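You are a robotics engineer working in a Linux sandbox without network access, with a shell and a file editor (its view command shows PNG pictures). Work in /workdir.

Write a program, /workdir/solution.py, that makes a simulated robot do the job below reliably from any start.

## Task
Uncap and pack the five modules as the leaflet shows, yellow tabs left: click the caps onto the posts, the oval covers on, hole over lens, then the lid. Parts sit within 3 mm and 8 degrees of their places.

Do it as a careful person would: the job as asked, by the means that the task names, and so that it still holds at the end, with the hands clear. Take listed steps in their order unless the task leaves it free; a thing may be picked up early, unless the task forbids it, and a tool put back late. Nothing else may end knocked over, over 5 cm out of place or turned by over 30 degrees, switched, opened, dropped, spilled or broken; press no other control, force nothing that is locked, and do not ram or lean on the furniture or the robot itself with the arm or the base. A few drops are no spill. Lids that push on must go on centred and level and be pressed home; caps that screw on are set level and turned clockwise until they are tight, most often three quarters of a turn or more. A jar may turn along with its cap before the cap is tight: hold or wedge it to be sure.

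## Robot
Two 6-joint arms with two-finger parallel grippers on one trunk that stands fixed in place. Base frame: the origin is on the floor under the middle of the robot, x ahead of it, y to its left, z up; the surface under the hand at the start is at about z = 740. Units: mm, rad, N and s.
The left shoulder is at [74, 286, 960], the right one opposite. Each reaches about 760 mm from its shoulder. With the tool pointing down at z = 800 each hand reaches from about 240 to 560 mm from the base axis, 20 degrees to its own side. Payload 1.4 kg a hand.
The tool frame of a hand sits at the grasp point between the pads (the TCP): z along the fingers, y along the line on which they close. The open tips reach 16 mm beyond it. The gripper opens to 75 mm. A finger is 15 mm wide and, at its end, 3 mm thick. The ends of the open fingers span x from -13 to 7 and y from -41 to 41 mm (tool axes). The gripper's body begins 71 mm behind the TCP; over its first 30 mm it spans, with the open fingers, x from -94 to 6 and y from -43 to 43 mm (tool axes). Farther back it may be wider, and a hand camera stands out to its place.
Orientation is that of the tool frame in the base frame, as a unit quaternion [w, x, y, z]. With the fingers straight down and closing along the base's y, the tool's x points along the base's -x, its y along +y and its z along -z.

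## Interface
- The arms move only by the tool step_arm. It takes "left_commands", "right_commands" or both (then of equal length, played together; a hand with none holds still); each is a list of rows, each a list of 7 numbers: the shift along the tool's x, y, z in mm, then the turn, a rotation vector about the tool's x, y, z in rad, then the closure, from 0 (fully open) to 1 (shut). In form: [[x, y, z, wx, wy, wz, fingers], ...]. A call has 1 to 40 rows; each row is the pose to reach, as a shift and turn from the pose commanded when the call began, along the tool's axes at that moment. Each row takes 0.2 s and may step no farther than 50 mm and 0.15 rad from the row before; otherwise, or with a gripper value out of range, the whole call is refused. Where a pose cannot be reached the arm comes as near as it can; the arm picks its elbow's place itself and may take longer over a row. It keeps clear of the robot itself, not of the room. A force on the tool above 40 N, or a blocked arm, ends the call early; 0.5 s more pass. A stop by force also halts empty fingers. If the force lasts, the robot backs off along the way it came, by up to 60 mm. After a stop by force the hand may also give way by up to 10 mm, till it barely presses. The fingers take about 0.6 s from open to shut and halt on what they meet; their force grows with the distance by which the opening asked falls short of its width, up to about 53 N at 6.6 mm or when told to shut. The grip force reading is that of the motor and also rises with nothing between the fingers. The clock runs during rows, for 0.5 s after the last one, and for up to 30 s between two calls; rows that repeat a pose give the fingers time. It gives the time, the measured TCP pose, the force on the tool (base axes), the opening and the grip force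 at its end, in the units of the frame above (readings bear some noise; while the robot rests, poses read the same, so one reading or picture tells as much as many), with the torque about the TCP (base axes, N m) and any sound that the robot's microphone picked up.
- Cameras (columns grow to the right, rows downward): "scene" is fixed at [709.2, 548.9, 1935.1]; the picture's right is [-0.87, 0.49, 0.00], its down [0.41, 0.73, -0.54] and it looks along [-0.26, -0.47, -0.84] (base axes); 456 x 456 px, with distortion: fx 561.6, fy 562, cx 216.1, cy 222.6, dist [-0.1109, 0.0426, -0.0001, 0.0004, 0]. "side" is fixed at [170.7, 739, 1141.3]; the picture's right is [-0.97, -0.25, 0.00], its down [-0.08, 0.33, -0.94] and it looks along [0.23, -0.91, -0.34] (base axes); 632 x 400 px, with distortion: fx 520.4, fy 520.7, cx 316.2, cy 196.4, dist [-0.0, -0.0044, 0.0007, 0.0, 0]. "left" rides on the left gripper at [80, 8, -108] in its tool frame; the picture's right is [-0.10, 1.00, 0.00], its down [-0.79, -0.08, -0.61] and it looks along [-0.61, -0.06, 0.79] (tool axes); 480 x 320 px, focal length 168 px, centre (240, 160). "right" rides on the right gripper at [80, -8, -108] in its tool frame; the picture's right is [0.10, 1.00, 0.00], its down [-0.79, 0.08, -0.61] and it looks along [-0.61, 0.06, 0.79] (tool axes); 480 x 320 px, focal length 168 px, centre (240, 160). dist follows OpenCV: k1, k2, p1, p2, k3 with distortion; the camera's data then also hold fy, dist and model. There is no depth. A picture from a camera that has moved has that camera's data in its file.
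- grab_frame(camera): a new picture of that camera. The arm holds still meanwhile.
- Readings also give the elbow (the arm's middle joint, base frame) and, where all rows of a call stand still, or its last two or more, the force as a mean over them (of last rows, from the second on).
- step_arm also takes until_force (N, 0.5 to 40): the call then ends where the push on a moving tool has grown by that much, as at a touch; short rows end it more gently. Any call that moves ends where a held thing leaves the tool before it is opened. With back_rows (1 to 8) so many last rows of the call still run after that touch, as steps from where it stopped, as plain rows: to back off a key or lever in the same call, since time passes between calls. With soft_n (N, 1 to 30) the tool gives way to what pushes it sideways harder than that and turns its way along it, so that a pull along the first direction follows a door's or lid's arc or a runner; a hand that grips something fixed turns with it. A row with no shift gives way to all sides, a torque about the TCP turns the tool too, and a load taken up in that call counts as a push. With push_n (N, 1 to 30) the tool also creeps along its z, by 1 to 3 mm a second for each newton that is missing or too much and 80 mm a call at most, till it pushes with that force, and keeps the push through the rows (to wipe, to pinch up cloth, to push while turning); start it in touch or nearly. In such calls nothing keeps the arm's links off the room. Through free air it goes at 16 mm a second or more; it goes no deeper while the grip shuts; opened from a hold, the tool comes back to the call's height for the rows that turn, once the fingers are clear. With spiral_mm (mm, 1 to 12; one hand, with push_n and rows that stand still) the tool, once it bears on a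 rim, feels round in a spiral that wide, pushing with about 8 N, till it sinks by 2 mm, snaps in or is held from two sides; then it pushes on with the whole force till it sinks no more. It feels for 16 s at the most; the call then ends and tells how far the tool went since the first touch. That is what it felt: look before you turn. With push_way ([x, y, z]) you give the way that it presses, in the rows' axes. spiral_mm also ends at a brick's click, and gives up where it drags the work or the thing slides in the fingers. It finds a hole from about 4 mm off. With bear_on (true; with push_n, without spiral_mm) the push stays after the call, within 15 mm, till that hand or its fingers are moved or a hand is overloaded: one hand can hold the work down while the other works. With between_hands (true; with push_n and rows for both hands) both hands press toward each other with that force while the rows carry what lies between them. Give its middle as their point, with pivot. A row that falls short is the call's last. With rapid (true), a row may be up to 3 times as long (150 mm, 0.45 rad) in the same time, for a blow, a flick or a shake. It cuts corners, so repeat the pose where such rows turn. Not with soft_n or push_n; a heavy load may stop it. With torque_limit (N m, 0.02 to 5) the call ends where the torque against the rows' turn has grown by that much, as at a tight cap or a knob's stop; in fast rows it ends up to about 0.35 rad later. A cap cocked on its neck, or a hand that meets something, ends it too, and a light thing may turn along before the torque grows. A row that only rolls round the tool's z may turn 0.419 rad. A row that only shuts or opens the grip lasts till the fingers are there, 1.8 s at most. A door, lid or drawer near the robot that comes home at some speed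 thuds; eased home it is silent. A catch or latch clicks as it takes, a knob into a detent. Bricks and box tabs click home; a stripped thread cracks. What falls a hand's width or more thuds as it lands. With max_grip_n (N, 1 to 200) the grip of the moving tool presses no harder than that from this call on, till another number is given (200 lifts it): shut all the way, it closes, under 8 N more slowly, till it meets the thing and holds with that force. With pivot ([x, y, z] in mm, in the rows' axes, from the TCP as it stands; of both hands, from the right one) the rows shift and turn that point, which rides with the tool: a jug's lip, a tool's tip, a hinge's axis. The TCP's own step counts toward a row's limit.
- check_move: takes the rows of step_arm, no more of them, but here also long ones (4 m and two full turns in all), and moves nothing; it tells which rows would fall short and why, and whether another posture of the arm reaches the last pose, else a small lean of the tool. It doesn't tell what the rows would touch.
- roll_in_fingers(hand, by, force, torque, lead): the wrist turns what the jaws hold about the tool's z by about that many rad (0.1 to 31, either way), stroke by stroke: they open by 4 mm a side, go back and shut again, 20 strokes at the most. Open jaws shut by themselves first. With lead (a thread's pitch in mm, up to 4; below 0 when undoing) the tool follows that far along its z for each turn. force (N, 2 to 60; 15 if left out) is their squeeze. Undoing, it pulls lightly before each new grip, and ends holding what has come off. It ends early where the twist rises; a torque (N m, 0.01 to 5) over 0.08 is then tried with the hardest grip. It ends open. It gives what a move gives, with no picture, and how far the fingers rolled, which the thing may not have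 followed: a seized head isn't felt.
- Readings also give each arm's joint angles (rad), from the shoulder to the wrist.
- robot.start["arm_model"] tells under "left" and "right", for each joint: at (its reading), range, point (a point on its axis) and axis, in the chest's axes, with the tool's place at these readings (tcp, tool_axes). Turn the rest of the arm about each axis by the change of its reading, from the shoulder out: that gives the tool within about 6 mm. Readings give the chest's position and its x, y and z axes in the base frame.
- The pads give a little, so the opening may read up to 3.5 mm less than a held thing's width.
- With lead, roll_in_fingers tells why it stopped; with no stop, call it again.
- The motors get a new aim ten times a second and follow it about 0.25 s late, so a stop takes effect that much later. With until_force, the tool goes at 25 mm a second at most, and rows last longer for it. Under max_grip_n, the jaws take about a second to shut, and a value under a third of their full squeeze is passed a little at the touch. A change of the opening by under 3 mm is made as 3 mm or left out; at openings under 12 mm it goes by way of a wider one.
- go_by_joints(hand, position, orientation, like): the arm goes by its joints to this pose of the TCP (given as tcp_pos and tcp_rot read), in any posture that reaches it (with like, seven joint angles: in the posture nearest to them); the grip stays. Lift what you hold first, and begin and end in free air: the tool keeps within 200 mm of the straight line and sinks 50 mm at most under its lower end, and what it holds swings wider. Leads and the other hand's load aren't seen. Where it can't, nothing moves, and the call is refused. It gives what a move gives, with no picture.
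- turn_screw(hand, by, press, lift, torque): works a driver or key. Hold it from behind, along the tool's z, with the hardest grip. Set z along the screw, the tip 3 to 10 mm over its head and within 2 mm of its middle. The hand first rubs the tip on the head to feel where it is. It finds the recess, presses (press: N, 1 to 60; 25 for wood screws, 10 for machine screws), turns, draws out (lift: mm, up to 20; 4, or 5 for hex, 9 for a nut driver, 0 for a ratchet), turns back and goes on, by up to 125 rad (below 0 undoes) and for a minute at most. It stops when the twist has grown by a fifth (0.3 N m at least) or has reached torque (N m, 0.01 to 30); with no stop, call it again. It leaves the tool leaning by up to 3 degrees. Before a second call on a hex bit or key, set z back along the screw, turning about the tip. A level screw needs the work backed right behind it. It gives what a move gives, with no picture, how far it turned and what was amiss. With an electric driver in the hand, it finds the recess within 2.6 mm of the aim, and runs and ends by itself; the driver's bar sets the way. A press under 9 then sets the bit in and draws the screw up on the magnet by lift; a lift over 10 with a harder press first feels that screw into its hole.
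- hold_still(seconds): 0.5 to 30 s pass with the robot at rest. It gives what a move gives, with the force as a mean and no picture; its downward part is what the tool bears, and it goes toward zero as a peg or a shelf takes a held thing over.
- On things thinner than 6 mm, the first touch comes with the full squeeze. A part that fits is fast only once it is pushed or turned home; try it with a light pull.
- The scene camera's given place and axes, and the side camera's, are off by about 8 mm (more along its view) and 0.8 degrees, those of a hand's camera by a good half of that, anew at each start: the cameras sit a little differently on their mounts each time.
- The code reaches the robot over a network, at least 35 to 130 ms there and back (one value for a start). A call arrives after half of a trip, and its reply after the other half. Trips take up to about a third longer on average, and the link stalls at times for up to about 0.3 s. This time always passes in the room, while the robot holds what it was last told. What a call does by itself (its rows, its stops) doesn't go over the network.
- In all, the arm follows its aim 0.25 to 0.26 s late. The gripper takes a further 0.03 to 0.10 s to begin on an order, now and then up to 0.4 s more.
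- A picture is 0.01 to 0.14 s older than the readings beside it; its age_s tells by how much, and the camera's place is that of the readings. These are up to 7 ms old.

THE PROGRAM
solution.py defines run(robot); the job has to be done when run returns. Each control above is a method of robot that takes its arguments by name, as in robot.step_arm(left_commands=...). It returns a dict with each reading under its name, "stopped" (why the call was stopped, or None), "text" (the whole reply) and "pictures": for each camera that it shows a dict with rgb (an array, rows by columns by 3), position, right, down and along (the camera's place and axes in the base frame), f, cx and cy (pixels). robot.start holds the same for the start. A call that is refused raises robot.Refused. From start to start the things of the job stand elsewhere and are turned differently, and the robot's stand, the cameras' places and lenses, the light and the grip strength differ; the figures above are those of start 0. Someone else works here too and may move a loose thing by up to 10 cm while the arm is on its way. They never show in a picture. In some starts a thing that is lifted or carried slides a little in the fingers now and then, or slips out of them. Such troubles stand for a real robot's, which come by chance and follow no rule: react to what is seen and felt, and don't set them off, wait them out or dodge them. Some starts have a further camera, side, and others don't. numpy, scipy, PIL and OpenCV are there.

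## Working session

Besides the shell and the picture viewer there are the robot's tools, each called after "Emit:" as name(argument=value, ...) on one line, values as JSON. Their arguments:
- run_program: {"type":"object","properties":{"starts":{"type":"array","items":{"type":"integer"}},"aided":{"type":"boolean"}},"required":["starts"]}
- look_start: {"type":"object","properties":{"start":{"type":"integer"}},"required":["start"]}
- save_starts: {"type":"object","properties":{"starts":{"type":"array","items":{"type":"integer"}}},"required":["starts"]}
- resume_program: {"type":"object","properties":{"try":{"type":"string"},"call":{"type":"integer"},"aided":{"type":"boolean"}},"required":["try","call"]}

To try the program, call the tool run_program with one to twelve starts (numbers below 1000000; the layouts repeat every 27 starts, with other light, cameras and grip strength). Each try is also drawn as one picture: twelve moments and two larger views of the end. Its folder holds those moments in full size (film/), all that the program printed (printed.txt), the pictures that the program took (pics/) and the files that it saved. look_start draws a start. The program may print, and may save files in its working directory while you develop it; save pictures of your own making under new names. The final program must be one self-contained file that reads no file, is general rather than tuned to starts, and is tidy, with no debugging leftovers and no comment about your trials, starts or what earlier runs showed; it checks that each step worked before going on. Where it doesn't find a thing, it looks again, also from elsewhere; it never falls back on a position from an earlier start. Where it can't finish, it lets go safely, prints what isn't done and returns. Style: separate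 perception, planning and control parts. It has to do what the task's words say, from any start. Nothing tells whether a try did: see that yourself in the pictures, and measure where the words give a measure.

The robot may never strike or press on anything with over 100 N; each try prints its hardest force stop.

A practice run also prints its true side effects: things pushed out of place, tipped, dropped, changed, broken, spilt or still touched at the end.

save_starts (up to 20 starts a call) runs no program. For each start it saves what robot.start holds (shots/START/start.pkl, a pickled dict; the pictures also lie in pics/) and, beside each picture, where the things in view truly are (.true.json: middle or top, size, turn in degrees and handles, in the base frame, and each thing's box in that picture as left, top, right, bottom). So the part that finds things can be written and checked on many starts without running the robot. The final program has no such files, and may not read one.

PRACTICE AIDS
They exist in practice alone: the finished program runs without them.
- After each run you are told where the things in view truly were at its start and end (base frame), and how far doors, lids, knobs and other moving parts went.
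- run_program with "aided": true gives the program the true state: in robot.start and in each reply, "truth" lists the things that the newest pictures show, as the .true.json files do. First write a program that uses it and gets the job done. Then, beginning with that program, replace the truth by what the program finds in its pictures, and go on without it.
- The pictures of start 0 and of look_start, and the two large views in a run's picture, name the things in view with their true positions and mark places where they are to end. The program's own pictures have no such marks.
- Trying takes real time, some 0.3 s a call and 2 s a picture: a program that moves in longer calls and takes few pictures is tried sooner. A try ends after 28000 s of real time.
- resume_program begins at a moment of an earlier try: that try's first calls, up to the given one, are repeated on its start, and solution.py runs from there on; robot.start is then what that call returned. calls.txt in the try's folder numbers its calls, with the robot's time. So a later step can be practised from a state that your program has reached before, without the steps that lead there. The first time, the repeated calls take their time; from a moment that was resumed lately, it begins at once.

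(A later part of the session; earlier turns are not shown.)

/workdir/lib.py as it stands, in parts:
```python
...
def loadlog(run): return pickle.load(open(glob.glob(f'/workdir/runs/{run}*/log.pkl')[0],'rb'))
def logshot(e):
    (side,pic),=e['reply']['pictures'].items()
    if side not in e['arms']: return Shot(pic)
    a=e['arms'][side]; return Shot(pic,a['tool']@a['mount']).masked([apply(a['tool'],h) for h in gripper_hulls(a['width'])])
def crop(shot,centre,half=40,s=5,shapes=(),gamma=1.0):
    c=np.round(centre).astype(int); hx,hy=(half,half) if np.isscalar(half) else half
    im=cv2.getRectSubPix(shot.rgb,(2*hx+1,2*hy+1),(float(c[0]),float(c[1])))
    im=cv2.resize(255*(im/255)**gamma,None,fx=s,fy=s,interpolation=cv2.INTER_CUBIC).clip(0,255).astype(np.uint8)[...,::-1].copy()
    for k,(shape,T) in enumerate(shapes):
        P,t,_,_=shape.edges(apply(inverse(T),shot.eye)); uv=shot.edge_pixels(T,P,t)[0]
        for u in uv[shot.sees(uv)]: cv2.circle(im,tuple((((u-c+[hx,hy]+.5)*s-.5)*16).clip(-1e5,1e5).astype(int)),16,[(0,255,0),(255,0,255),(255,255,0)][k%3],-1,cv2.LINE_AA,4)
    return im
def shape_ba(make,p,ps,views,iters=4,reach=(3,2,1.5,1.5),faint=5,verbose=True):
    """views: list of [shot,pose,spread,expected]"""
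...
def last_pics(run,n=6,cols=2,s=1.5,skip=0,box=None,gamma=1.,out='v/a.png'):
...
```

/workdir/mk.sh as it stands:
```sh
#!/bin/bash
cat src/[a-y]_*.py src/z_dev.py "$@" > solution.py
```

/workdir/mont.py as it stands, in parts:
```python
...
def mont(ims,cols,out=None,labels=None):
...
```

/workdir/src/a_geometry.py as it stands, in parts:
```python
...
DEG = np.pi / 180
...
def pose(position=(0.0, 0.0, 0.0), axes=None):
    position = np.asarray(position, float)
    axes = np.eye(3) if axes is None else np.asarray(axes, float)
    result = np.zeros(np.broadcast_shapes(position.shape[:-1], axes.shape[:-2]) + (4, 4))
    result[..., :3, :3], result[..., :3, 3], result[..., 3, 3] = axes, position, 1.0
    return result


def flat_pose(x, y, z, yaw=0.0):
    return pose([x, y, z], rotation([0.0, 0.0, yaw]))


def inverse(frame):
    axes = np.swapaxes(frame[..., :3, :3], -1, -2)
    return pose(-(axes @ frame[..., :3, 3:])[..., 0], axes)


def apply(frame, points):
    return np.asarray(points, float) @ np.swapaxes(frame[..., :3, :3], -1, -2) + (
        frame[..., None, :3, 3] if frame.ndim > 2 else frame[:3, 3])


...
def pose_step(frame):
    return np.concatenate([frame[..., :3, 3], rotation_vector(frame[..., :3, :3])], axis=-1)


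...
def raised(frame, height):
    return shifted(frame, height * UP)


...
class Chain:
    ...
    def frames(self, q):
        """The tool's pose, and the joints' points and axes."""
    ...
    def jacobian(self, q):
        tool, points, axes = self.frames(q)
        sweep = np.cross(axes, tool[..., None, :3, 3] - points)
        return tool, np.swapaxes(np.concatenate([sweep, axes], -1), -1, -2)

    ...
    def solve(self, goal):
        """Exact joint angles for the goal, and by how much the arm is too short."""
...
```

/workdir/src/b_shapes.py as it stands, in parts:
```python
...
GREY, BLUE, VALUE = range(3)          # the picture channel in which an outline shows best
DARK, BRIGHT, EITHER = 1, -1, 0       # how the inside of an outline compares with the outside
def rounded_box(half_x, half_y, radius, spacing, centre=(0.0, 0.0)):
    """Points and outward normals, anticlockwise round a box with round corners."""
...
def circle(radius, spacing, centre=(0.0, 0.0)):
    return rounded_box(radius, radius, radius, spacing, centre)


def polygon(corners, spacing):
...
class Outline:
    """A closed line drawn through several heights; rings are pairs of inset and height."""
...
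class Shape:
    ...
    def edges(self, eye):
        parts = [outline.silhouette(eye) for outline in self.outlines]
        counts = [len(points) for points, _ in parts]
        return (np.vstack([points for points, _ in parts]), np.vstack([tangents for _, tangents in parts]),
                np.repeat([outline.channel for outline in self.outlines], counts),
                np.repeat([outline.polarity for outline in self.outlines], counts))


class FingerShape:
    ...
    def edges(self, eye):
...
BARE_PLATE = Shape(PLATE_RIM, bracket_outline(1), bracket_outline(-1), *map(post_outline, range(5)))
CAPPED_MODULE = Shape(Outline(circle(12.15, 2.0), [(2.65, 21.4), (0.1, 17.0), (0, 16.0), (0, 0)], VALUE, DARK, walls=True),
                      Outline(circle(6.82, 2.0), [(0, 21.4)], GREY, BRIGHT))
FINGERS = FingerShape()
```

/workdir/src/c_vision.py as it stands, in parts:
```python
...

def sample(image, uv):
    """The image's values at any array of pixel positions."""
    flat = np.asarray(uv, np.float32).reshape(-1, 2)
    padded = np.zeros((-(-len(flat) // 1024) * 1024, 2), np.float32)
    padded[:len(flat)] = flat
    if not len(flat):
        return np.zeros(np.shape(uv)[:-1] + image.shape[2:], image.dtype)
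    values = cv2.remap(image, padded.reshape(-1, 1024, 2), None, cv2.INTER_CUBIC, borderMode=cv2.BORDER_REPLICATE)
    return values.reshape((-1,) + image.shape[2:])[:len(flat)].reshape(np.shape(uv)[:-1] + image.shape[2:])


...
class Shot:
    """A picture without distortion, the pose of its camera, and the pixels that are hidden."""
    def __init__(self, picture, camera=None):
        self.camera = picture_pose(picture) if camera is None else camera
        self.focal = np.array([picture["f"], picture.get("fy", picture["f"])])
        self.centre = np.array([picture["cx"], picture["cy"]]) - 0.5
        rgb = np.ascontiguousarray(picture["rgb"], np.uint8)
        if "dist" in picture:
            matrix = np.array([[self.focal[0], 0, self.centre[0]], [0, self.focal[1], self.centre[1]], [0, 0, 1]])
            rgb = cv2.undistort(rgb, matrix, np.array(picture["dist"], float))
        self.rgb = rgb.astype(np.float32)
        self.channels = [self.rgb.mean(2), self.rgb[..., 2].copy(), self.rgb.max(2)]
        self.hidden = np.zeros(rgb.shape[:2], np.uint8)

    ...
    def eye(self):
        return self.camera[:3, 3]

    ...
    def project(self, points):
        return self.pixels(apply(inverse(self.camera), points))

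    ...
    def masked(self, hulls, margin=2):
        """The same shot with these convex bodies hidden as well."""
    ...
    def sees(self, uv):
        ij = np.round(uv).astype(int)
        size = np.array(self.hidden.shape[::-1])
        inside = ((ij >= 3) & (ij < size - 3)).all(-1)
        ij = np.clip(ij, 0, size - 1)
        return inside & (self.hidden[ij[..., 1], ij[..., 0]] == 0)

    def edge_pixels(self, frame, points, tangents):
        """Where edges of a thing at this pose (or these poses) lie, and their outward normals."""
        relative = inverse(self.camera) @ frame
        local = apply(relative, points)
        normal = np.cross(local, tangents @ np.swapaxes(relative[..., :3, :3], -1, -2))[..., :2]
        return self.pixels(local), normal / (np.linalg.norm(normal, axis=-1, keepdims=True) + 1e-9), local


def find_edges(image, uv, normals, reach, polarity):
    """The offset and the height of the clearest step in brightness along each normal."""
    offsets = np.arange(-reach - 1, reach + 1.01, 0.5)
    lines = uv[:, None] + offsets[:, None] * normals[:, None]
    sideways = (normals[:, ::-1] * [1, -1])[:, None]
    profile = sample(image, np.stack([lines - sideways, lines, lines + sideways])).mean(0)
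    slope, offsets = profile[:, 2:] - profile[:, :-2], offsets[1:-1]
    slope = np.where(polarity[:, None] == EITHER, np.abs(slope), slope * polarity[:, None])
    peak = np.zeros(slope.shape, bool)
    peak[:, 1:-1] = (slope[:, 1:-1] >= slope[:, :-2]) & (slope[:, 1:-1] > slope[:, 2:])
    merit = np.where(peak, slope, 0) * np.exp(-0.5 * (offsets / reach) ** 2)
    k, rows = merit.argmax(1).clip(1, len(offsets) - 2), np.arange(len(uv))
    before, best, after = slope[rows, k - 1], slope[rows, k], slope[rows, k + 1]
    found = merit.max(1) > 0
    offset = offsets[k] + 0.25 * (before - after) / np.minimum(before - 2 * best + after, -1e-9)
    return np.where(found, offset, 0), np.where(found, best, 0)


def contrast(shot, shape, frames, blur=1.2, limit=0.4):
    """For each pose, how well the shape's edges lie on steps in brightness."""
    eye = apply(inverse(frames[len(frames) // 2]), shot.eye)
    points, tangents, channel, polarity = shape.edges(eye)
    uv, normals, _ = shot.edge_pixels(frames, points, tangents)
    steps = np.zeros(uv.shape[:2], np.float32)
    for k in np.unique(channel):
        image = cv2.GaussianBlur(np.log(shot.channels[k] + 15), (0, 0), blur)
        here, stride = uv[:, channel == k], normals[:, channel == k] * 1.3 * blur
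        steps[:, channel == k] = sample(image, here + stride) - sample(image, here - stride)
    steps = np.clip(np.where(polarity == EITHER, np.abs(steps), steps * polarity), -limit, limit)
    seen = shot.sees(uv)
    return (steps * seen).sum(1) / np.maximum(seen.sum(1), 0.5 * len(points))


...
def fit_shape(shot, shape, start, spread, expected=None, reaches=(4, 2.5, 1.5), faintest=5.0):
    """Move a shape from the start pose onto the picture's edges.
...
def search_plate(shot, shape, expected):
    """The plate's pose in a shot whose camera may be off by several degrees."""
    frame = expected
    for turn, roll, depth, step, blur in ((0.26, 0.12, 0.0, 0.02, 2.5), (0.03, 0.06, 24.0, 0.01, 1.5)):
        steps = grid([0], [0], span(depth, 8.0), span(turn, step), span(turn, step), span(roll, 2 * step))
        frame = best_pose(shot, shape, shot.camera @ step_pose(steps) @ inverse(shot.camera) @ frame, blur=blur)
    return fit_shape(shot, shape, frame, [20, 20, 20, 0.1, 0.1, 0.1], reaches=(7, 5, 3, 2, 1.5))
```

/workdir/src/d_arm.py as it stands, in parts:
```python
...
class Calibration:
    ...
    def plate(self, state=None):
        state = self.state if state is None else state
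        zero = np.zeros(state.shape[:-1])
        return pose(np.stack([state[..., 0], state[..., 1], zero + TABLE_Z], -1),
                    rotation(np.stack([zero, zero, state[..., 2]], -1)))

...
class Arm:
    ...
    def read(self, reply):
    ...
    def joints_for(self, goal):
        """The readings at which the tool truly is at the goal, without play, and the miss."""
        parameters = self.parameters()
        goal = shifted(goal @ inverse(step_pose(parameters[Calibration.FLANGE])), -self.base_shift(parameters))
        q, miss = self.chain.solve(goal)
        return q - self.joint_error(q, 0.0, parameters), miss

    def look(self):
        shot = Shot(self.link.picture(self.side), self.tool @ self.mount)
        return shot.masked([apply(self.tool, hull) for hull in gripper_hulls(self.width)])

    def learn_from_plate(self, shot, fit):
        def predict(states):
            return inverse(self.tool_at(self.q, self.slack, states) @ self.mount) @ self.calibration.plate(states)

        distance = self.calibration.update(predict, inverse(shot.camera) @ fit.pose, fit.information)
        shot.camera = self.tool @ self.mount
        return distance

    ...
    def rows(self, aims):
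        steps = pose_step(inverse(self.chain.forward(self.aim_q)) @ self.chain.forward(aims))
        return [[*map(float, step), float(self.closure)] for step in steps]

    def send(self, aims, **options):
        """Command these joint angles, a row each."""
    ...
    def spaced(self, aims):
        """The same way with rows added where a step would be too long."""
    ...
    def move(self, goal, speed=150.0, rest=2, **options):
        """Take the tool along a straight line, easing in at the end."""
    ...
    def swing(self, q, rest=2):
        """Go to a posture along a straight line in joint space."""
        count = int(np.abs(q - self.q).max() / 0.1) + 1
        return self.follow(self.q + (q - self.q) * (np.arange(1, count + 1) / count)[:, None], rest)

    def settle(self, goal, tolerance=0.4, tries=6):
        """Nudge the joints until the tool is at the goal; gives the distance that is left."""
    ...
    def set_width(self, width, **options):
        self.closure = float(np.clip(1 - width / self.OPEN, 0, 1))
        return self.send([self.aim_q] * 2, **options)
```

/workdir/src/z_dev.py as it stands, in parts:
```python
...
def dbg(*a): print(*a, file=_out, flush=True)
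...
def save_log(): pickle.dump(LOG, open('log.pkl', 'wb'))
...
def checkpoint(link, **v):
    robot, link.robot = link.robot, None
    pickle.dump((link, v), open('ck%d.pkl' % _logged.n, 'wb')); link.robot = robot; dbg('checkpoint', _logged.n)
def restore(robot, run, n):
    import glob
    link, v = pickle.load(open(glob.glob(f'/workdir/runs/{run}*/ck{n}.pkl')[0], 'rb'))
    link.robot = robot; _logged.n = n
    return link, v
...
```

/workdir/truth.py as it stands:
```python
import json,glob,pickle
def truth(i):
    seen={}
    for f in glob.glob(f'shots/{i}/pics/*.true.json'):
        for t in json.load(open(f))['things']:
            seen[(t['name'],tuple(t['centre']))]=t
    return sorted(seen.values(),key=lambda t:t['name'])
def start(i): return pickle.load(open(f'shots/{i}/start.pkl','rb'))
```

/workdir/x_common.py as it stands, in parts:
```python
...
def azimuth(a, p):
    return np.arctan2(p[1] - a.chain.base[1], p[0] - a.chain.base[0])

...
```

View /workdir/v/a.png

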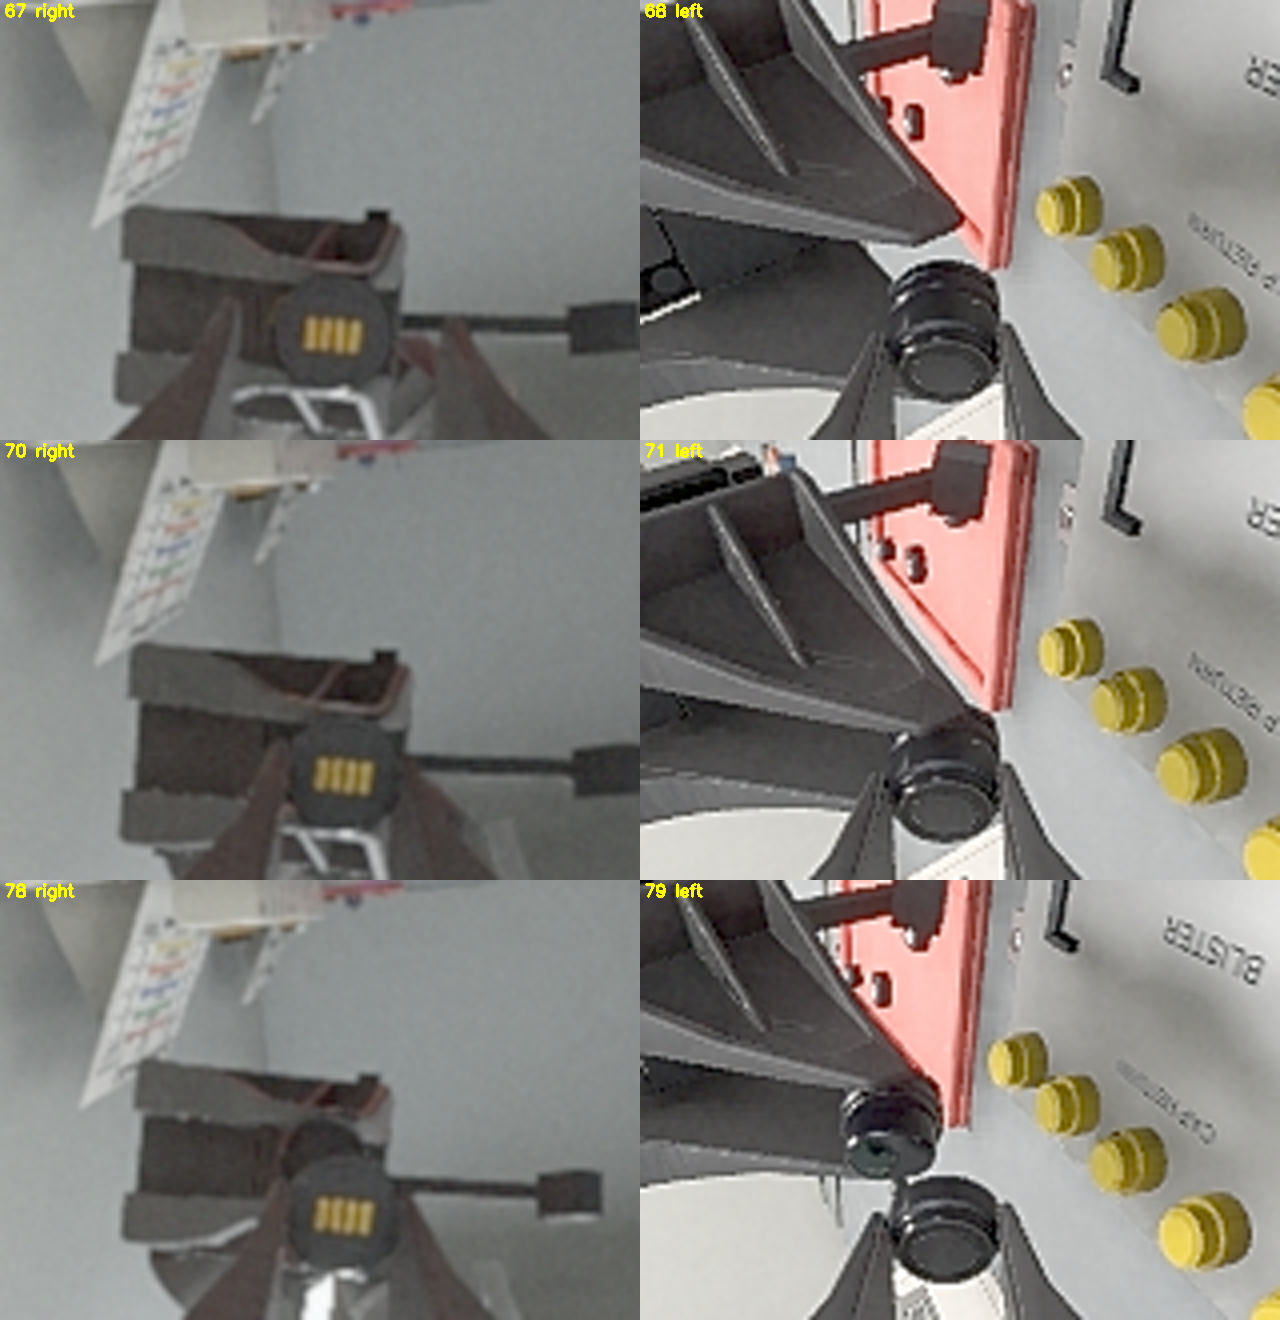

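```bash
cd /workdir
python3 - <<'E'
from lib import *
L=loadlog('012'); print([k for k in L[74]['reply'].keys()]); print(L[74]['reply']['text'][-400:])
s=open('src/b_shapes.py').read()
s=s.replace("FINGERS = FingerShape","""CAP = Shape(Outline(circle(12.15, 2.0), [(2.65, 10.4), (0.1, 6.0), (0, 5.0), (0, 0)], VALUE, DARK, walls=True),
            Outline(circle(6.82, 2.0), [(0, 10.4)], GREY, BRIGHT))
FINGERS = FingerShape""")
open('src/b_shapes.py','w').write(s)
E
cat >> x_common.py <<'E'
STIFF = np.array([80, 80, 80, 10, 10, 10.]) * 1e3
def force_lead(a, force, point):
    tool, pts, axes = a.chain.frames(a.q)
    p = apply(tool, apply(inverse(a.tool), point))
    return np.cross(axes, p - pts) @ np.asarray(force, float) / STIFF
def plate_look(a, cal, shape=None, hulls=()):
    shot = a.look().masked(hulls)
    fit = fit_shape(shot, shape or BARE_PLATE, cal.plate(), [5, 5, 5, .02, .02, .02], reaches=(7, 4, 2.5, 1.5))
    before = a.tool; d = a.learn_from_plate(shot, fit)
    dbg('  plate', fit.matched, '%.2f d %.1f' % (fit.share, d), (a.tool - before)[:3, 3])
    return shot
def wrench(a):
    r = a.link.reading; return np.r_[r[a.side + '_force'], np.array(r[a.side + '_wrist_torque']) * 1e3]
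E
cat > e7.py <<'E'
def run(robot):
    link, v = restore(robot, '012', 79); L, R = link.arms; cal = L.calibration; M, gh, gt = v['M'], v['gh'], v['gt']
    try:
        R.move(M @ pose([0, 0, -80]) @ gt); R.move(raised(M @ pose([0, -0, -150]) @ gt, 60))
        gc = pose([0, 0, -11]) @ gh
        yaw = azimuth(L, apply(cal.plate(), [0, 90, 0])) - (np.arctan2(gc[1, 1], gc[0, 1]) - np.pi / 2)
        seat = lambda: cal.plate() @ flat_pose(0, 90, 17.75, yaw)
        L.swing(L.joints_for(raised(seat() @ gc, 90))[0])
        for h in (40, 12):
            L.move(raised(seat() @ gc, h), rest=3)
            shot = plate_look(L, cal, hulls=[apply(L.tool @ inverse(gc), CAP.corners)])
            fit = fit_shape(shot, CAP, L.tool @ inverse(gc), [1, 1, 1, .01, .01, .001]); g = inverse(fit.pose) @ L.tool
            dbg('in hand', pose_step(gc @ inverse(g)), fit.share); gc = g
        L.move(raised(seat() @ gc, 8), speed=20); dbg(L.settle(raised(seat() @ gc, 8)))
        shot = plate_look(L, cal, hulls=[apply(L.tool @ inverse(gc), CAP.corners)])
        off = lambda: pose_step(inverse(seat()) @ L.tool @ inverse(gc)) / [1, 1, 1, DEG, DEG, DEG]
        dbg('off', off()); checkpoint(link, gc=gc, yaw=yaw, **v)
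        L.move(raised(seat() @ gc, 0), speed=15); dbg('off', off(), wrench(L))
        base = L.aim_q.copy()
        for f in (2, 4, 7, 10, 14, 18, 22, 10, 0):
            r = L.send(L.spaced([base + force_lead(L, [0, 0, -f], seat()[:3, 3])] * 3))
            dbg(f, 'off', off(), 'lag', ((L.aim_q - L.q) * 1e3).round(), 'tau', L.chain.jacobian(L.q)[1].T @ wrench(L) / 1e3, L.force)
            if f in (4, 22, 0): L.look()
            if r['stopped']: break
        checkpoint(link, gc=gc, yaw=yaw, **v)
        L.set_width(36); L.look(); L.move(raised(L.tool, 30)); L.look()
        checkpoint(link, gc=gc, yaw=yaw, **v)
    finally:
        save_log()
E
./mk.sh x_common.py e7.py
```

```text
['stopped', 'text', 'time_s', 'left_tcp_pos', 'left_tcp_rot', 'left_force', 'left_wrist_torque', 'left_gripper_width', 'left_finger_force', 'left_joint angles', 'left_elbow', 'right_tcp_pos', 'right_tcp_rot', 'right_force', 'right_wrist_torque', 'right_gripper_width', 'right_finger_force', 'right_joint angles', 'right_elbow', "left joints allow a turn about the tool's z of", 'chest position', 'chest axes', 'heard', 'truth', 'pictures']
ght_force: [0.2, 2.1, -0.1]
right_wrist_torque: [-0.08, 0.01, 0.01]
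right_gripper_width: 24.0
right_finger_force: 34.5
right_joint angles: [0.429, 0.494, 0.0, 2.464, -1.143, 0.482, -0.089]
right_elbow: [192.0, -239.9, 1192.0]
left joints allow a turn about the tool's z of: [3.142, -1.047]
chest position: [-0.1, -0.2, 959.8]
chest axes: [[1.0, 0.0, 0.0], [0.0, 1.0, 0.0], [0.0, 0.0, 1.0]]
heard: pop
```

Emit:
resume_program(try="012_start24", call=79, aided=true)

```text
start 24: the program ran to its end; ended at 169 s after 32 calls; force stops 0; side effects: strip module is still touched; picture: runs/013_start24/film.png
truly, at the start (base frame, mm): blister strip middle [310.0, -299.0, 746.0], turned -86.0 degrees; sample module middle [412.0, 304.0, 758.0], turned -71.0 degrees; sample module middle [379.0, 205.0, 758.0], turned -166.0 degrees; sample module middle [338.0, 271.0, 758.0], turned 4.0 degrees; sample module middle [295.0, 338.0, 758.0], turned -126.0 degrees; sample module middle [261.0, 236.0, 758.0], turned 54.0 degrees; round transport cap middle [412.0, 304.0, 765.0], turned -71.0 degrees; oval face cover middle [406.0, -262.0, 753.0], turned 169.0 degrees; round transport cap middle [379.0, 205.0, 765.0], turned -166.0 degrees; oval face cover middle [461.0, -327.0, 753.0], turned 99.0 degrees; round transport cap middle [338.0, 271.0, 765.0], turned 4.0 degrees; oval face cover middle [616.0, -304.0, 745.0], turned 54.0 degrees; round transport cap middle [295.0, 338.0, 765.0], turned -126.0 degrees; oval face cover middle [477.0, -455.0, 745.0], turned 40.0 degrees; round transport cap middle [261.0, 236.0, 765.0], turned 54.0 degrees; oval face cover middle [475.0, -400.0, 753.0], turned 17.0 degrees
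truly, at the end (base frame, mm): blister strip middle [310.0, -299.0, 746.0], turned -86.0 degrees; sample module middle [412.0, 304.0, 758.0], turned -71.0 degrees; sample module middle [354.0, -132.0, 877.0], turned 173.0 degrees; sample module middle [338.0, 271.0, 758.0], turned 4.0 degrees; sample module middle [295.0, 338.0, 758.0], turned -126.0 degrees; sample module middle [261.0, 236.0, 758.0], turned 54.0 degrees; round transport cap middle [412.0, 304.0, 765.0], turned -71.0 degrees; oval face cover middle [406.0, -262.0, 753.0], turned 169.0 degrees; round transport cap middle [420.0, 70.0, 767.0], turned 147.0 degrees; oval face cover middle [461.0, -327.0, 753.0], turned 99.0 degrees; round transport cap middle [338.0, 271.0, 765.0], turned 4.0 degrees; oval face cover middle [616.0, -304.0, 745.0], turned 54.0 degrees; round transport cap middle [295.0, 338.0, 765.0], turned -126.0 degrees; oval face cover middle [477.0, -455.0, 745.0], turned 40.0 degrees; round transport cap middle [261.0, 236.0, 765.0], turned 54.0 degrees; oval face cover middle [475.0, -400.0, 753.0], turned 17.0 degrees
```

```bash
cd /workdir; cat runs/013_start24/dev.txt; python3 -c "
from lib import *
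last_pics('013',6,3,4,box=(180,80,300,180),gamma=.7)"
```

```text
  plate 217 0.95 d 5.3 [-0.03  0.07  0.62]
in hand [ 0. -0.  0.  0. -0. -0.] 0.0
  plate 173 0.84 d 5.9 [-0.08  0.81  0.32]
in hand [-0. -0.  0.  0.  0. -0.] 0.0
2.2418786579738783
  plate 167 0.83 d 3.4 [-0.18  0.32 -0.06]
off [ 2.28  0.17  6.88  0.36 -0.2  -0.01]
checkpoint 94
off [ 3.01 -0.09  4.37 -0.02 -0.46 -0.05] [ -4.7   3.7   4.   20.   20.  -40. ]
2 off [ 2.68 -0.1   4.25 -0.02 -0.4  -0.05] lag [  5.  46.  -9. -39.  12.   9.] tau [ 0.09 -1.41  0.43  0.99 -0.06 -0.01] [-3.8  2.3  5.6]
4 off [ 2.87 -0.08  3.86 -0.02 -0.45 -0.05] lag [  5.  55.  -3. -33.  13.   8.] tau [ 0.15 -2.34  0.87  1.7  -0.12 -0.05] [-6.9  4.3  9.3]
7 off [ 3.19 -0.3   3.04 -0.12 -0.55 -0.04] lag [  4.  69.   6. -22.  13.   8.] tau [-0.36 -3.66 -0.7   0.94  0.06 -0.07] [-3.9  3.7 11.3]
   # 100 step_arm None ['heard: snap']
10 off [ 3.68 -0.21  1.49 -0.12 -0.95 -0.06] lag [  4.  77.  23. -21.  14.   8.] tau [-0.59 -4.31 -1.3   0.8   0.17 -0.08] [-2.8  3.6 12.8]
14 off [ 4.53 -0.2  -0.85 -0.12 -1.26 -0.06] lag [ 4. 91. 35. -9. 16.  7.] tau [-0.03 -6.24 -2.77  0.37 -0.1  -0.03] [-2.4  1.8 17. ]
18 off [ 4.89 -0.18 -2.69 -0.12 -1.41 -0.06] lag [  4. 106.  47.   7.  18.   7.] tau [ 0.05 -7.59 -4.14 -0.21 -0.08 -0.04] [-0.7  0.5 19.4]
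22 off [ 5.18 -0.14 -4.24 -0.16 -1.52 -0.07] lag [  4. 123.  58.  21.  19.   6.] tau [ 0.22 -8.62 -3.96  0.3  -0.18 -0.01] [-3.3  1.7 23. ]
10 off [ 4.9  -0.16 -4.09 -0.17 -1.48 -0.07] lag [  4.  66.  24. -18.  13.   8.] tau [ 0.47 -4.68 -1.72  0.53 -0.24  0.03] [-3.6  1.1 13.2]
0 off [ 3.8  -0.06 -2.76 -0.14 -1.26  0.03] lag [  5.  19.  -5. -49.   9.   7.] tau [-0.38 -1.61 -0.06  0.6   0.15 -0.08] [-2.2  2.6  5.3]
checkpoint 107
checkpoint 111
```

View /workdir/v/a.png

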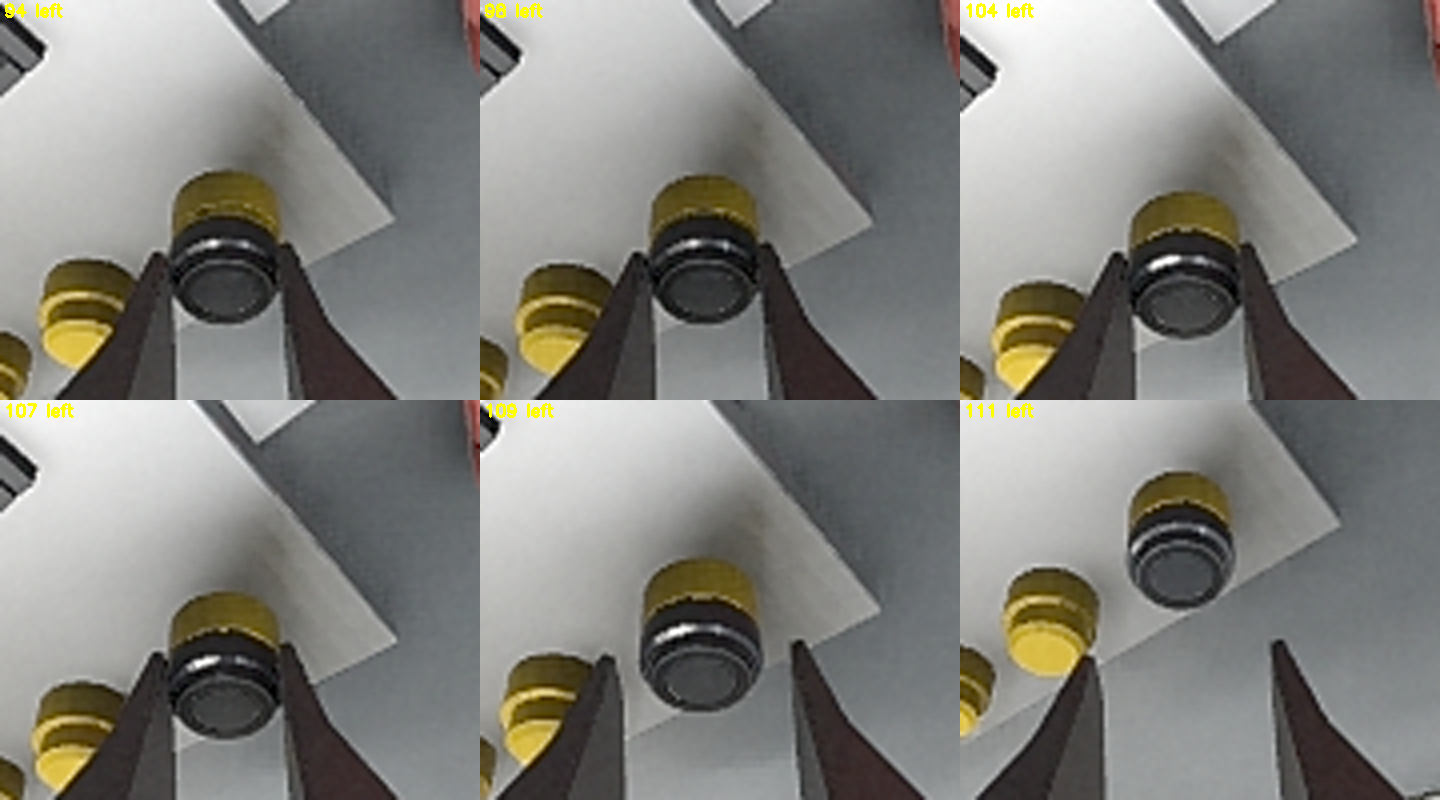

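```bash
cd /workdir; cat > k5.py <<'E'
from lib import *
d,V=pickle.load(open('plate2.pkl','rb'))
DISC=Shape(Outline(circle(6.82,1.5),[(0,0)],GREY,BRIGHT))
for run,i,off in(('007_start17',17,[-8.5,-6.6,0]),('007_start24',24,[-8.7,-7.4,0])):
    mods=[np.array([*t['centre'][:2],748.]) for t in truth(i) if t['name']=='sample module']
    W=[v for v in V if v['run']==run and v['inl']>150 and v['h']=='left']; R=[]
    for m in mods:
        A=np.zeros((3,3)); b=np.zeros(3); n=0; rays=[]
        for v in W:
            sh=Shot(dict(rgb=v['rgb'],f=168,cx=240,cy=160),pose(v['p']+[*v['c'],740],v['R'])); sh.hidden=v['mask'].astype(np.uint8)
            if not sh.sees(sh.project(m+off+[0,0,10])) or np.linalg.norm(sh.eye-m)>380: continue
            f=fit_shape(sh,CAPPED_MODULE,pose(m+off),[3,3,3,.001,.001,.001])
            if f.share<.8: continue
            r=apply(f.pose,[0,0,21.4])-sh.eye; r/=np.linalg.norm(r); Q=np.eye(3)-np.outer(r,r); A+=Q; b+=Q@sh.eye; n+=1; rays.append(f.pose[2,3])
        if n>5: x=np.linalg.solve(A,b); print(run,m,n,x-m-off,np.sqrt(np.diag(np.linalg.inv(A)))*.3,'z by size',np.median(rays)); R.append((m,x))
    a=np.array([r[0][:2] for r in R])@[1,1j]; b=np.array([r[1][:2] for r in R])@[1,1j]; z=((a-a.mean())*np.conj(b-b.mean())).sum()/(abs(b-b.mean())**2).sum(); print('scale',abs(z))
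L=loadlog('013'); e=[e for e in L if e['name']=='grab_frame'][-1]; sh=logshot(e)
f=fit_shape(sh,BARE_PLATE,e['plate'],[5,5,5,.02,.02,.02]); T=f.pose@pose([0,90,17.75]); g=fit_shape(sh,CAP,T,[.01,.01,5,.001,.001,.001]); print((inverse(f.pose)@g.pose)[:3,3],g.share)
print([t for t in e['reply']['truth'] if 'cap' in t['name']])
mont([crop(sh,sh.project(T[:3,3])+[-20,10],(60,40),10,[(BARE_PLATE,f.pose),(CAP,g.pose)],.7)],1,'v/a.png')
E
python3 k5.py
```

```text
007_start17 [390. 267. 748.] 28 [-0.02  0.8  20.41] [0.15 0.37 0.25] z by size 745.81747180295
007_start17 [273. 301. 748.] 6 [ 0.46  0.27 20.72] [0.14 1.85 1.02] z by size 746.3281024002872
scale 1.0050283106497968
007_start24 [412. 304. 748.] 20 [ 0.21  1.63 20.36] [0.2  0.49 0.31] z by size 747.8772029607993
007_start24 [379. 205. 748.] 34 [ 0.33  2.26 20.15] [0.1  0.22 0.22] z by size 749.4651956500227
007_start24 [338. 271. 748.] 17 [ 0.49  1.48 20.34] [0.09 0.45 0.33] z by size 748.2832144388815
scale 1.0059494144288383
[-0.   90.   20.05] 0.96875
[{'name': 'round transport cap', 'centre': [412.0, 304.0, 765.0], 'size': [24.0, 24.0, 11.0], 'yaw': -71.0, 'tilt': 0, 'foot_top_z': [759.0, 770.0]}, {'name': 'round transport cap', 'centre': [420.0, 70.0, 767.0], 'size': [24.0, 24.0, 11.0], 'yaw': 147.0, 'tilt': 0, 'foot_top_z': [761.0, 772.0]}, {'name': 'round transport cap', 'centre': [338.0, 271.0, 765.0], 'size': [24.0, 24.0, 11.0], 'yaw': 4.0, 'tilt': 0, 'foot_top_z': [759.0, 770.0]}, {'name': 'round transport cap', 'centre': [295.0, 338.0, 765.0], 'size': [24.0, 24.0, 11.0], 'yaw': -126.0, 'tilt': 0, 'foot_top_z': [759.0, 770.0]}, {'name': 'round transport cap', 'centre': [261.0, 236.0, 765.0], 'size': [24.0, 24.0, 11.0], 'yaw': 54.0, 'tilt': 0, 'foot_top_z': [759.0, 770.0]}]
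```

View /workdir/v/a.png

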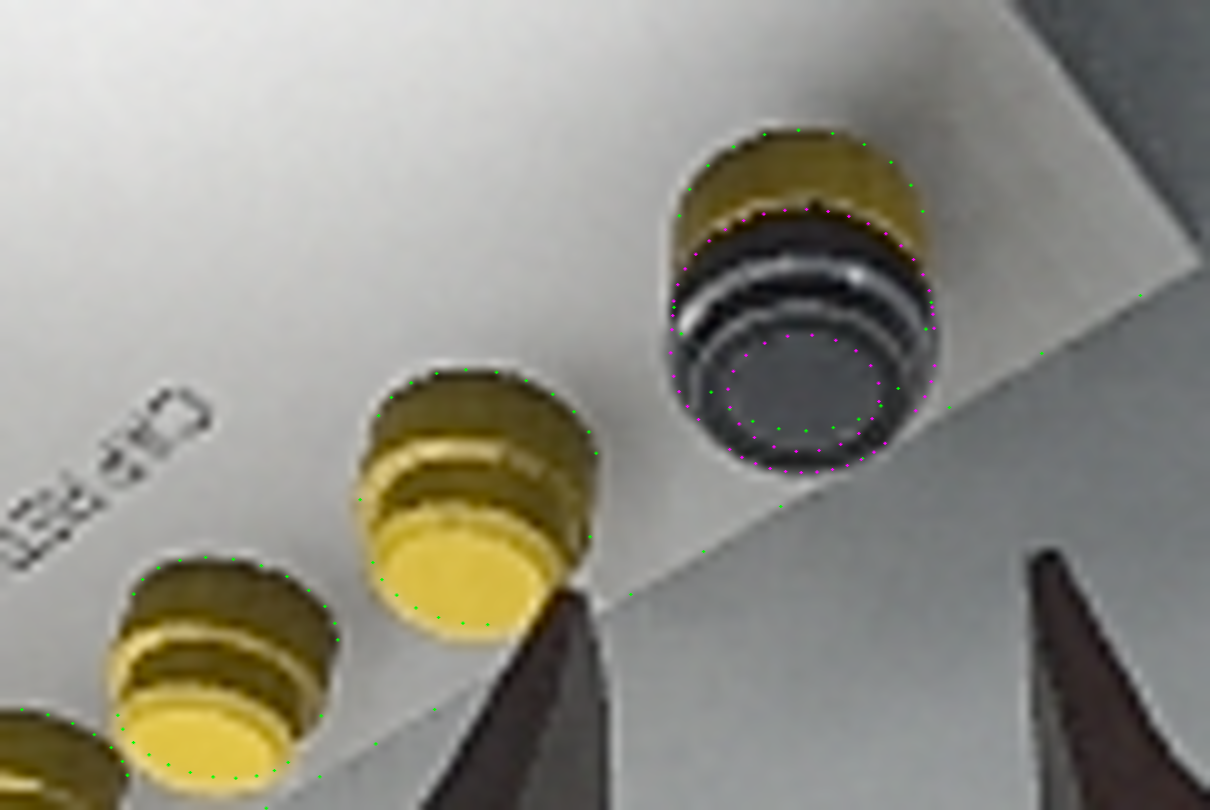

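```bash
cd /workdir; python3 - <<'E'
s=open('src/c_vision.py').read()
s=s.replace("self.channels = [self.rgb.mean(2), self.rgb[..., 2].copy(), self.rgb.max(2)]","self.channels = [self.rgb.mean(2), 170 + 0.65 * (self.rgb[..., 2] - self.rgb[..., :2].mean(2)), self.rgb.max(2)]")
open('src/c_vision.py','w').write(s)
E
cat > s2.py <<'E'
from lib import *
d,W=pickle.load(open('plate2.pkl','rb')); V=[]; SP=[9,9,9,.05,.05,.05]
for v in [v for v in W if v['inl']>130][::3]:
    sh=Shot(dict(rgb=v['rgb'],f=168,cx=240,cy=160),pose(v['p']+[*v['c'],740],v['R'])); sh.hidden=v['mask'].astype(np.uint8); T=pose([*v['c'],740]); V.append([sh,T,SP,T])
for run in('009_start0','009_start24','012'):
    P=[e for e in loadlog(run) if e['name']=='grab_frame']
    for e in P[1:8]+(P[-7:] if run!='012' else P[9:16]+P[20:21]):
        sh=logshot(e); f=search_plate(sh,BARE_PLATE,e['plate'])
        if f.share>.6: V.append([sh,f.pose,SP,f.pose])
print(len(V))
def make(p):
    r,zs,rn,zn,rt,zt, ix,iy,wall,leg,hb,nx, hx,hy,cx=p
    def br(side):
        ox,oy,end=ix+wall,iy+wall,iy-leg
        c=[(-ox,end),(-ix,end),(-ix,iy),(ix,iy),(ix,end),(ox,end),(ox,oy),(-ox,oy)]
        return Outline(polygon(side*np.array(c)+[nx,0],5.),[(0,8+hb),(0,8)],GREY,DARK)
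    posts=[Outline(circle(r,3.2,(0,45*(k-2))),[(r-rt,zt),(r-rn,zn),(0,zs),(0,8)],BLUE,DARK,walls=True) for k in range(5)]
    return Shape(Outline(rounded_box(hx,hy,0,12.,(cx,0)),[(0,8),(0,0)],GREY,BRIGHT,top_only=True),br(1),br(-1),*posts)
p=shape_ba(make,[12.15,18,10,24.5,8.8,26.5,17.87,85.25,4.45,14.03,4.6,-75,67.8,118.6,-41.16],[.5,1,1,1,1,1]+[1]*9,V,6)
V.sort(key=lambda v:np.linalg.norm(v[0].eye-v[1][:3,3]))
S=make(p); ims=[]
for v in V[:40:3]:
    uv=v[0].project(apply(v[1],[[0,45*k,15] for k in range(-2,3)])); k=np.linalg.norm(apply(v[1],[[0,45*k,15] for k in range(-2,3)])-v[0].eye,axis=1).argmin()
    ims.append(crop(v[0],uv[k],(28,24),6,[(S,v[1])]))
mont(ims[:12],4,'v/a.png')
E
python3 s2.py
```

```text
139
0 [ 11.94  17.62   9.66  24.83   8.59  26.46  17.8   85.16   4.53  14.02   4.55 -75.    67.6  118.48 -41.35] mad 0.28 share 0.83
5 [ 11.78  17.37   9.39  25.09   7.73  27.03  17.76  85.08   4.55  14.     4.5  -75.    67.44 118.31 -41.49] mad 0.25 share 0.91
  sd [0.01 0.07 0.03 0.06 0.09 0.09 0.01 0.02 0.02 0.02 0.03 0.01 0.02 0.02 0.02]
```

View /workdir/v/a.png

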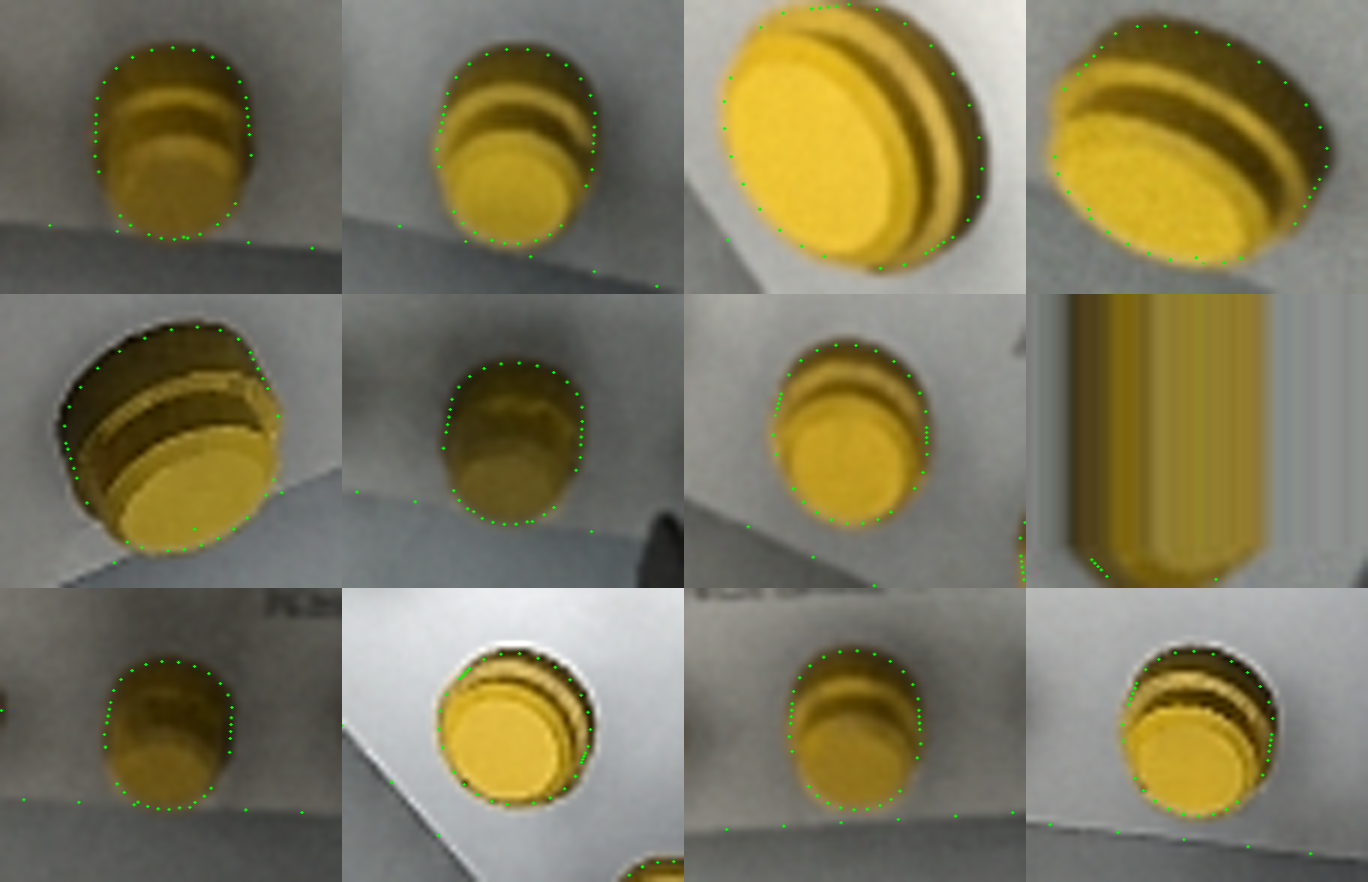

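```bash
cd /workdir; python3 - <<'E'
s=open('s2.py').read()
i=s.index('p=shape_ba')
s=s[:i]+'''
for name,f in (('blue',lambda r:r[...,2].copy()),('blue-.3',lambda r:r[...,2]-.3*r[...,:2].mean(2)+50),('linblue',None)):
    print(name)
    for v in V:
        r=v[0].rgb
        if f is None: r=255*(r/255)**1.6*1.3; v[0].channels=[r.mean(2),r[...,2].copy(),r.max(2)]
        else: v[0].channels[1]=f(r).astype(np.float32)
    p=shape_ba(make,[12.15,18,9.8,25.5,8.2,27.3,17.87,85.25,4.45,14.03,4.6,-75,67.8,118.6,-41.16],[.5,1,1,1,1,1]+[1]*9,V,4)
'''
open('s3.py','w').write(s)
E
python3 s3.py
```

```text
139
blue
0 [ 12.28  16.97  10.3   23.91   8.31  26.    17.84  85.24   4.51  14.03   4.61 -75.01  67.71 118.6  -41.28] mad 0.23 share 0.89
3 [ 12.33  16.38  10.34  23.32   7.92  25.92  17.82  85.23   4.53  14.03   4.59 -75.    67.66 118.58 -41.31] mad 0.20 share 0.96
  sd [0.01 0.08 0.03 0.05 0.14 0.12 0.01 0.01 0.02 0.02 0.03 0.01 0.01 0.02 0.02]
blue-.3
0 [ 12.24  16.97  10.15  24.17   8.27  26.18  17.83  85.24   4.51  14.03   4.6  -75.01  67.7  118.59 -41.28] mad 0.24 share 0.93
3 [ 12.28  16.44  10.16  23.79   8.06  26.06  17.82  85.23   4.53  14.03   4.59 -75.01  67.67 118.59 -41.31] mad 0.20 share 0.97
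  sd [0.01 0.08 0.03 0.05 0.13 0.12 0.01 0.01 0.02 0.02 0.03 0.01 0.01 0.02 0.02]
linblue
0 [ 12.43  17.05  10.34  24.11   8.62  25.94  17.75  85.16   4.66  14.04   4.82 -75.03  67.69 118.64 -41.26] mad 0.28 share 0.93
3 [ 12.49  16.88  10.55  23.54   8.26  25.91  17.72  85.13   4.71  14.03   4.83 -75.02  67.66 118.63 -41.27] mad 0.16 share 0.97
  sd [0.01 0.07 0.03 0.05 0.15 0.13 0.01 0.01 0.01 0.02 0.03 0.01 0.01 0.02 0.02]
```

```bash
cd /workdir; python3 - <<'E'
s=open('src/c_vision.py').read()
s=s.replace("""        self.channels = [self.rgb.mean(2), 170 + 0.65 * (self.rgb[..., 2] - self.rgb[..., :2].mean(2)), self.rgb.max(2)]
""","""        light = (self.rgb / 255) ** GAMMA
        self.channels = [light.mean(2), light[..., 2].copy(), light.max(2)]
""")
s=s.replace("""def sample(image, uv):""","""GAMMA = 1.8


def shade(light):
    \"\"\"The picture's value for an amount of light.\"\"\"
    return 255 * np.maximum(light, 0) ** (1 / GAMMA)


def sample(image, uv):""")
s=s.replace("""    slope, offsets = profile[:, 2:] - profile[:, :-2], offsets[1:-1]
    slope = np.where(polarity[:, None] == EITHER, np.abs(slope), slope * polarity[:, None])
""","""    slope, offsets = profile[:, 2:] - profile[:, :-2], offsets[1:-1]
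    slope = np.where(polarity[:, None] == EITHER, np.abs(slope), slope * polarity[:, None])
    height = np.abs(shade(profile[:, 2:]) - shade(profile[:, :-2])) * (slope > 0)
""")
s=s.replace("merit = np.where(peak, slope, 0)","merit = np.where(peak, height, 0)")
s=s.replace("return np.where(found, offset, 0), np.where(found, best, 0)","return np.where(found, offset, 0), np.where(found, height[rows, k], 0)")
s=s.replace("np.minimum(before - 2 * best + after, -1e-9)","np.minimum(before - 2 * best + after, -1e-12)")
s=s.replace("np.log(shot.channels[k] + 15)","np.log(shade(shot.channels[k]) + 15)")
open('src/c_vision.py','w').write(s)
s=open('s2.py').read()
i=s.index('p=shape_ba')
s=s[:i]+'''
import lib
for g in (1,1.4,1.8,2.2):
    lib.GAMMA=g; print(g)
    for v in V: r=(v[0].rgb/255)**g; v[0].channels=[r.mean(2),r[...,2].copy(),r.max(2)]
    p=shape_ba(make,[12.4,17,10.4,23.7,8.2,26,17.87,85.25,4.45,14.03,4.6,-75,67.8,118.6,-41.16],[.5,1,1,1,1,1]+[1]*9,V,3,reach=(2,1.5),verbose=False)
    S=make(p); rows={}
    for k,v in enumerate(V):
        sh,T=v[:2]; P,t,ch,po=S.edges(apply(inverse(T),sh.eye)); uv,n,_=sh.edge_pixels(T,P,t); m=sh.sees(uv)&(po==1)
        o=np.zeros(len(uv)); h=o.copy()
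        for c in(0,1): mm=m&(ch==c); o[mm],h[mm]=find_edges(sh.channels[c],uv[mm],n[mm],1.5,po[mm])
        rows.setdefault(k//14,[]).append(o[h>8])
    print(p); print('  bias',np.array([np.median(np.concatenate(r)) for r in rows.values()]),'mad',np.array([1.48*np.median(abs(np.concatenate(r))) for r in rows.values()]))
'''
open('s3.py','w').write(s)
E
python3 s3.py
```

```text
139
1
[ 12.33  16.45  10.36  23.29   7.98  25.87  17.82  85.23   4.53  14.03   4.59 -75.    67.66 118.58 -41.31]
  bias [-0.13 -0.08 -0.03  0.    0.11  0.   -0.05  0.01 -0.05  0.  ] mad [0.24 0.22 0.18 0.17 0.21 0.2  0.2  0.19 0.21 0.2 ]
1.4
[ 12.44  16.72  10.47  23.47   8.19  25.88  17.75  85.16   4.66  14.03   4.76 -75.02  67.67 118.62 -41.28]
  bias [-0.08 -0.05 -0.01  0.01  0.06  0.01 -0.03 -0.   -0.04 -0.01] mad [0.19 0.17 0.16 0.15 0.17 0.17 0.17 0.17 0.18 0.17]
1.8
[ 12.54  16.95  10.61  23.56   8.37  25.88  17.7   85.1    4.76  14.03   4.89 -75.03  67.66 118.63 -41.26]
  bias [-0.04 -0.02  0.01  0.01  0.02  0.01 -0.02 -0.01 -0.03 -0.02] mad [0.16 0.16 0.15 0.14 0.16 0.14 0.15 0.15 0.16 0.15]
2.2
[ 12.62  17.12  10.74  23.6    8.54  25.84  17.65  85.04   4.84  14.03   4.98 -75.03  67.64 118.62 -41.25]
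  bias [-0.    0.    0.02  0.01 -0.01  0.   -0.   -0.01 -0.02 -0.02] mad [0.15 0.14 0.14 0.14 0.15 0.13 0.14 0.15 0.15 0.15]
```

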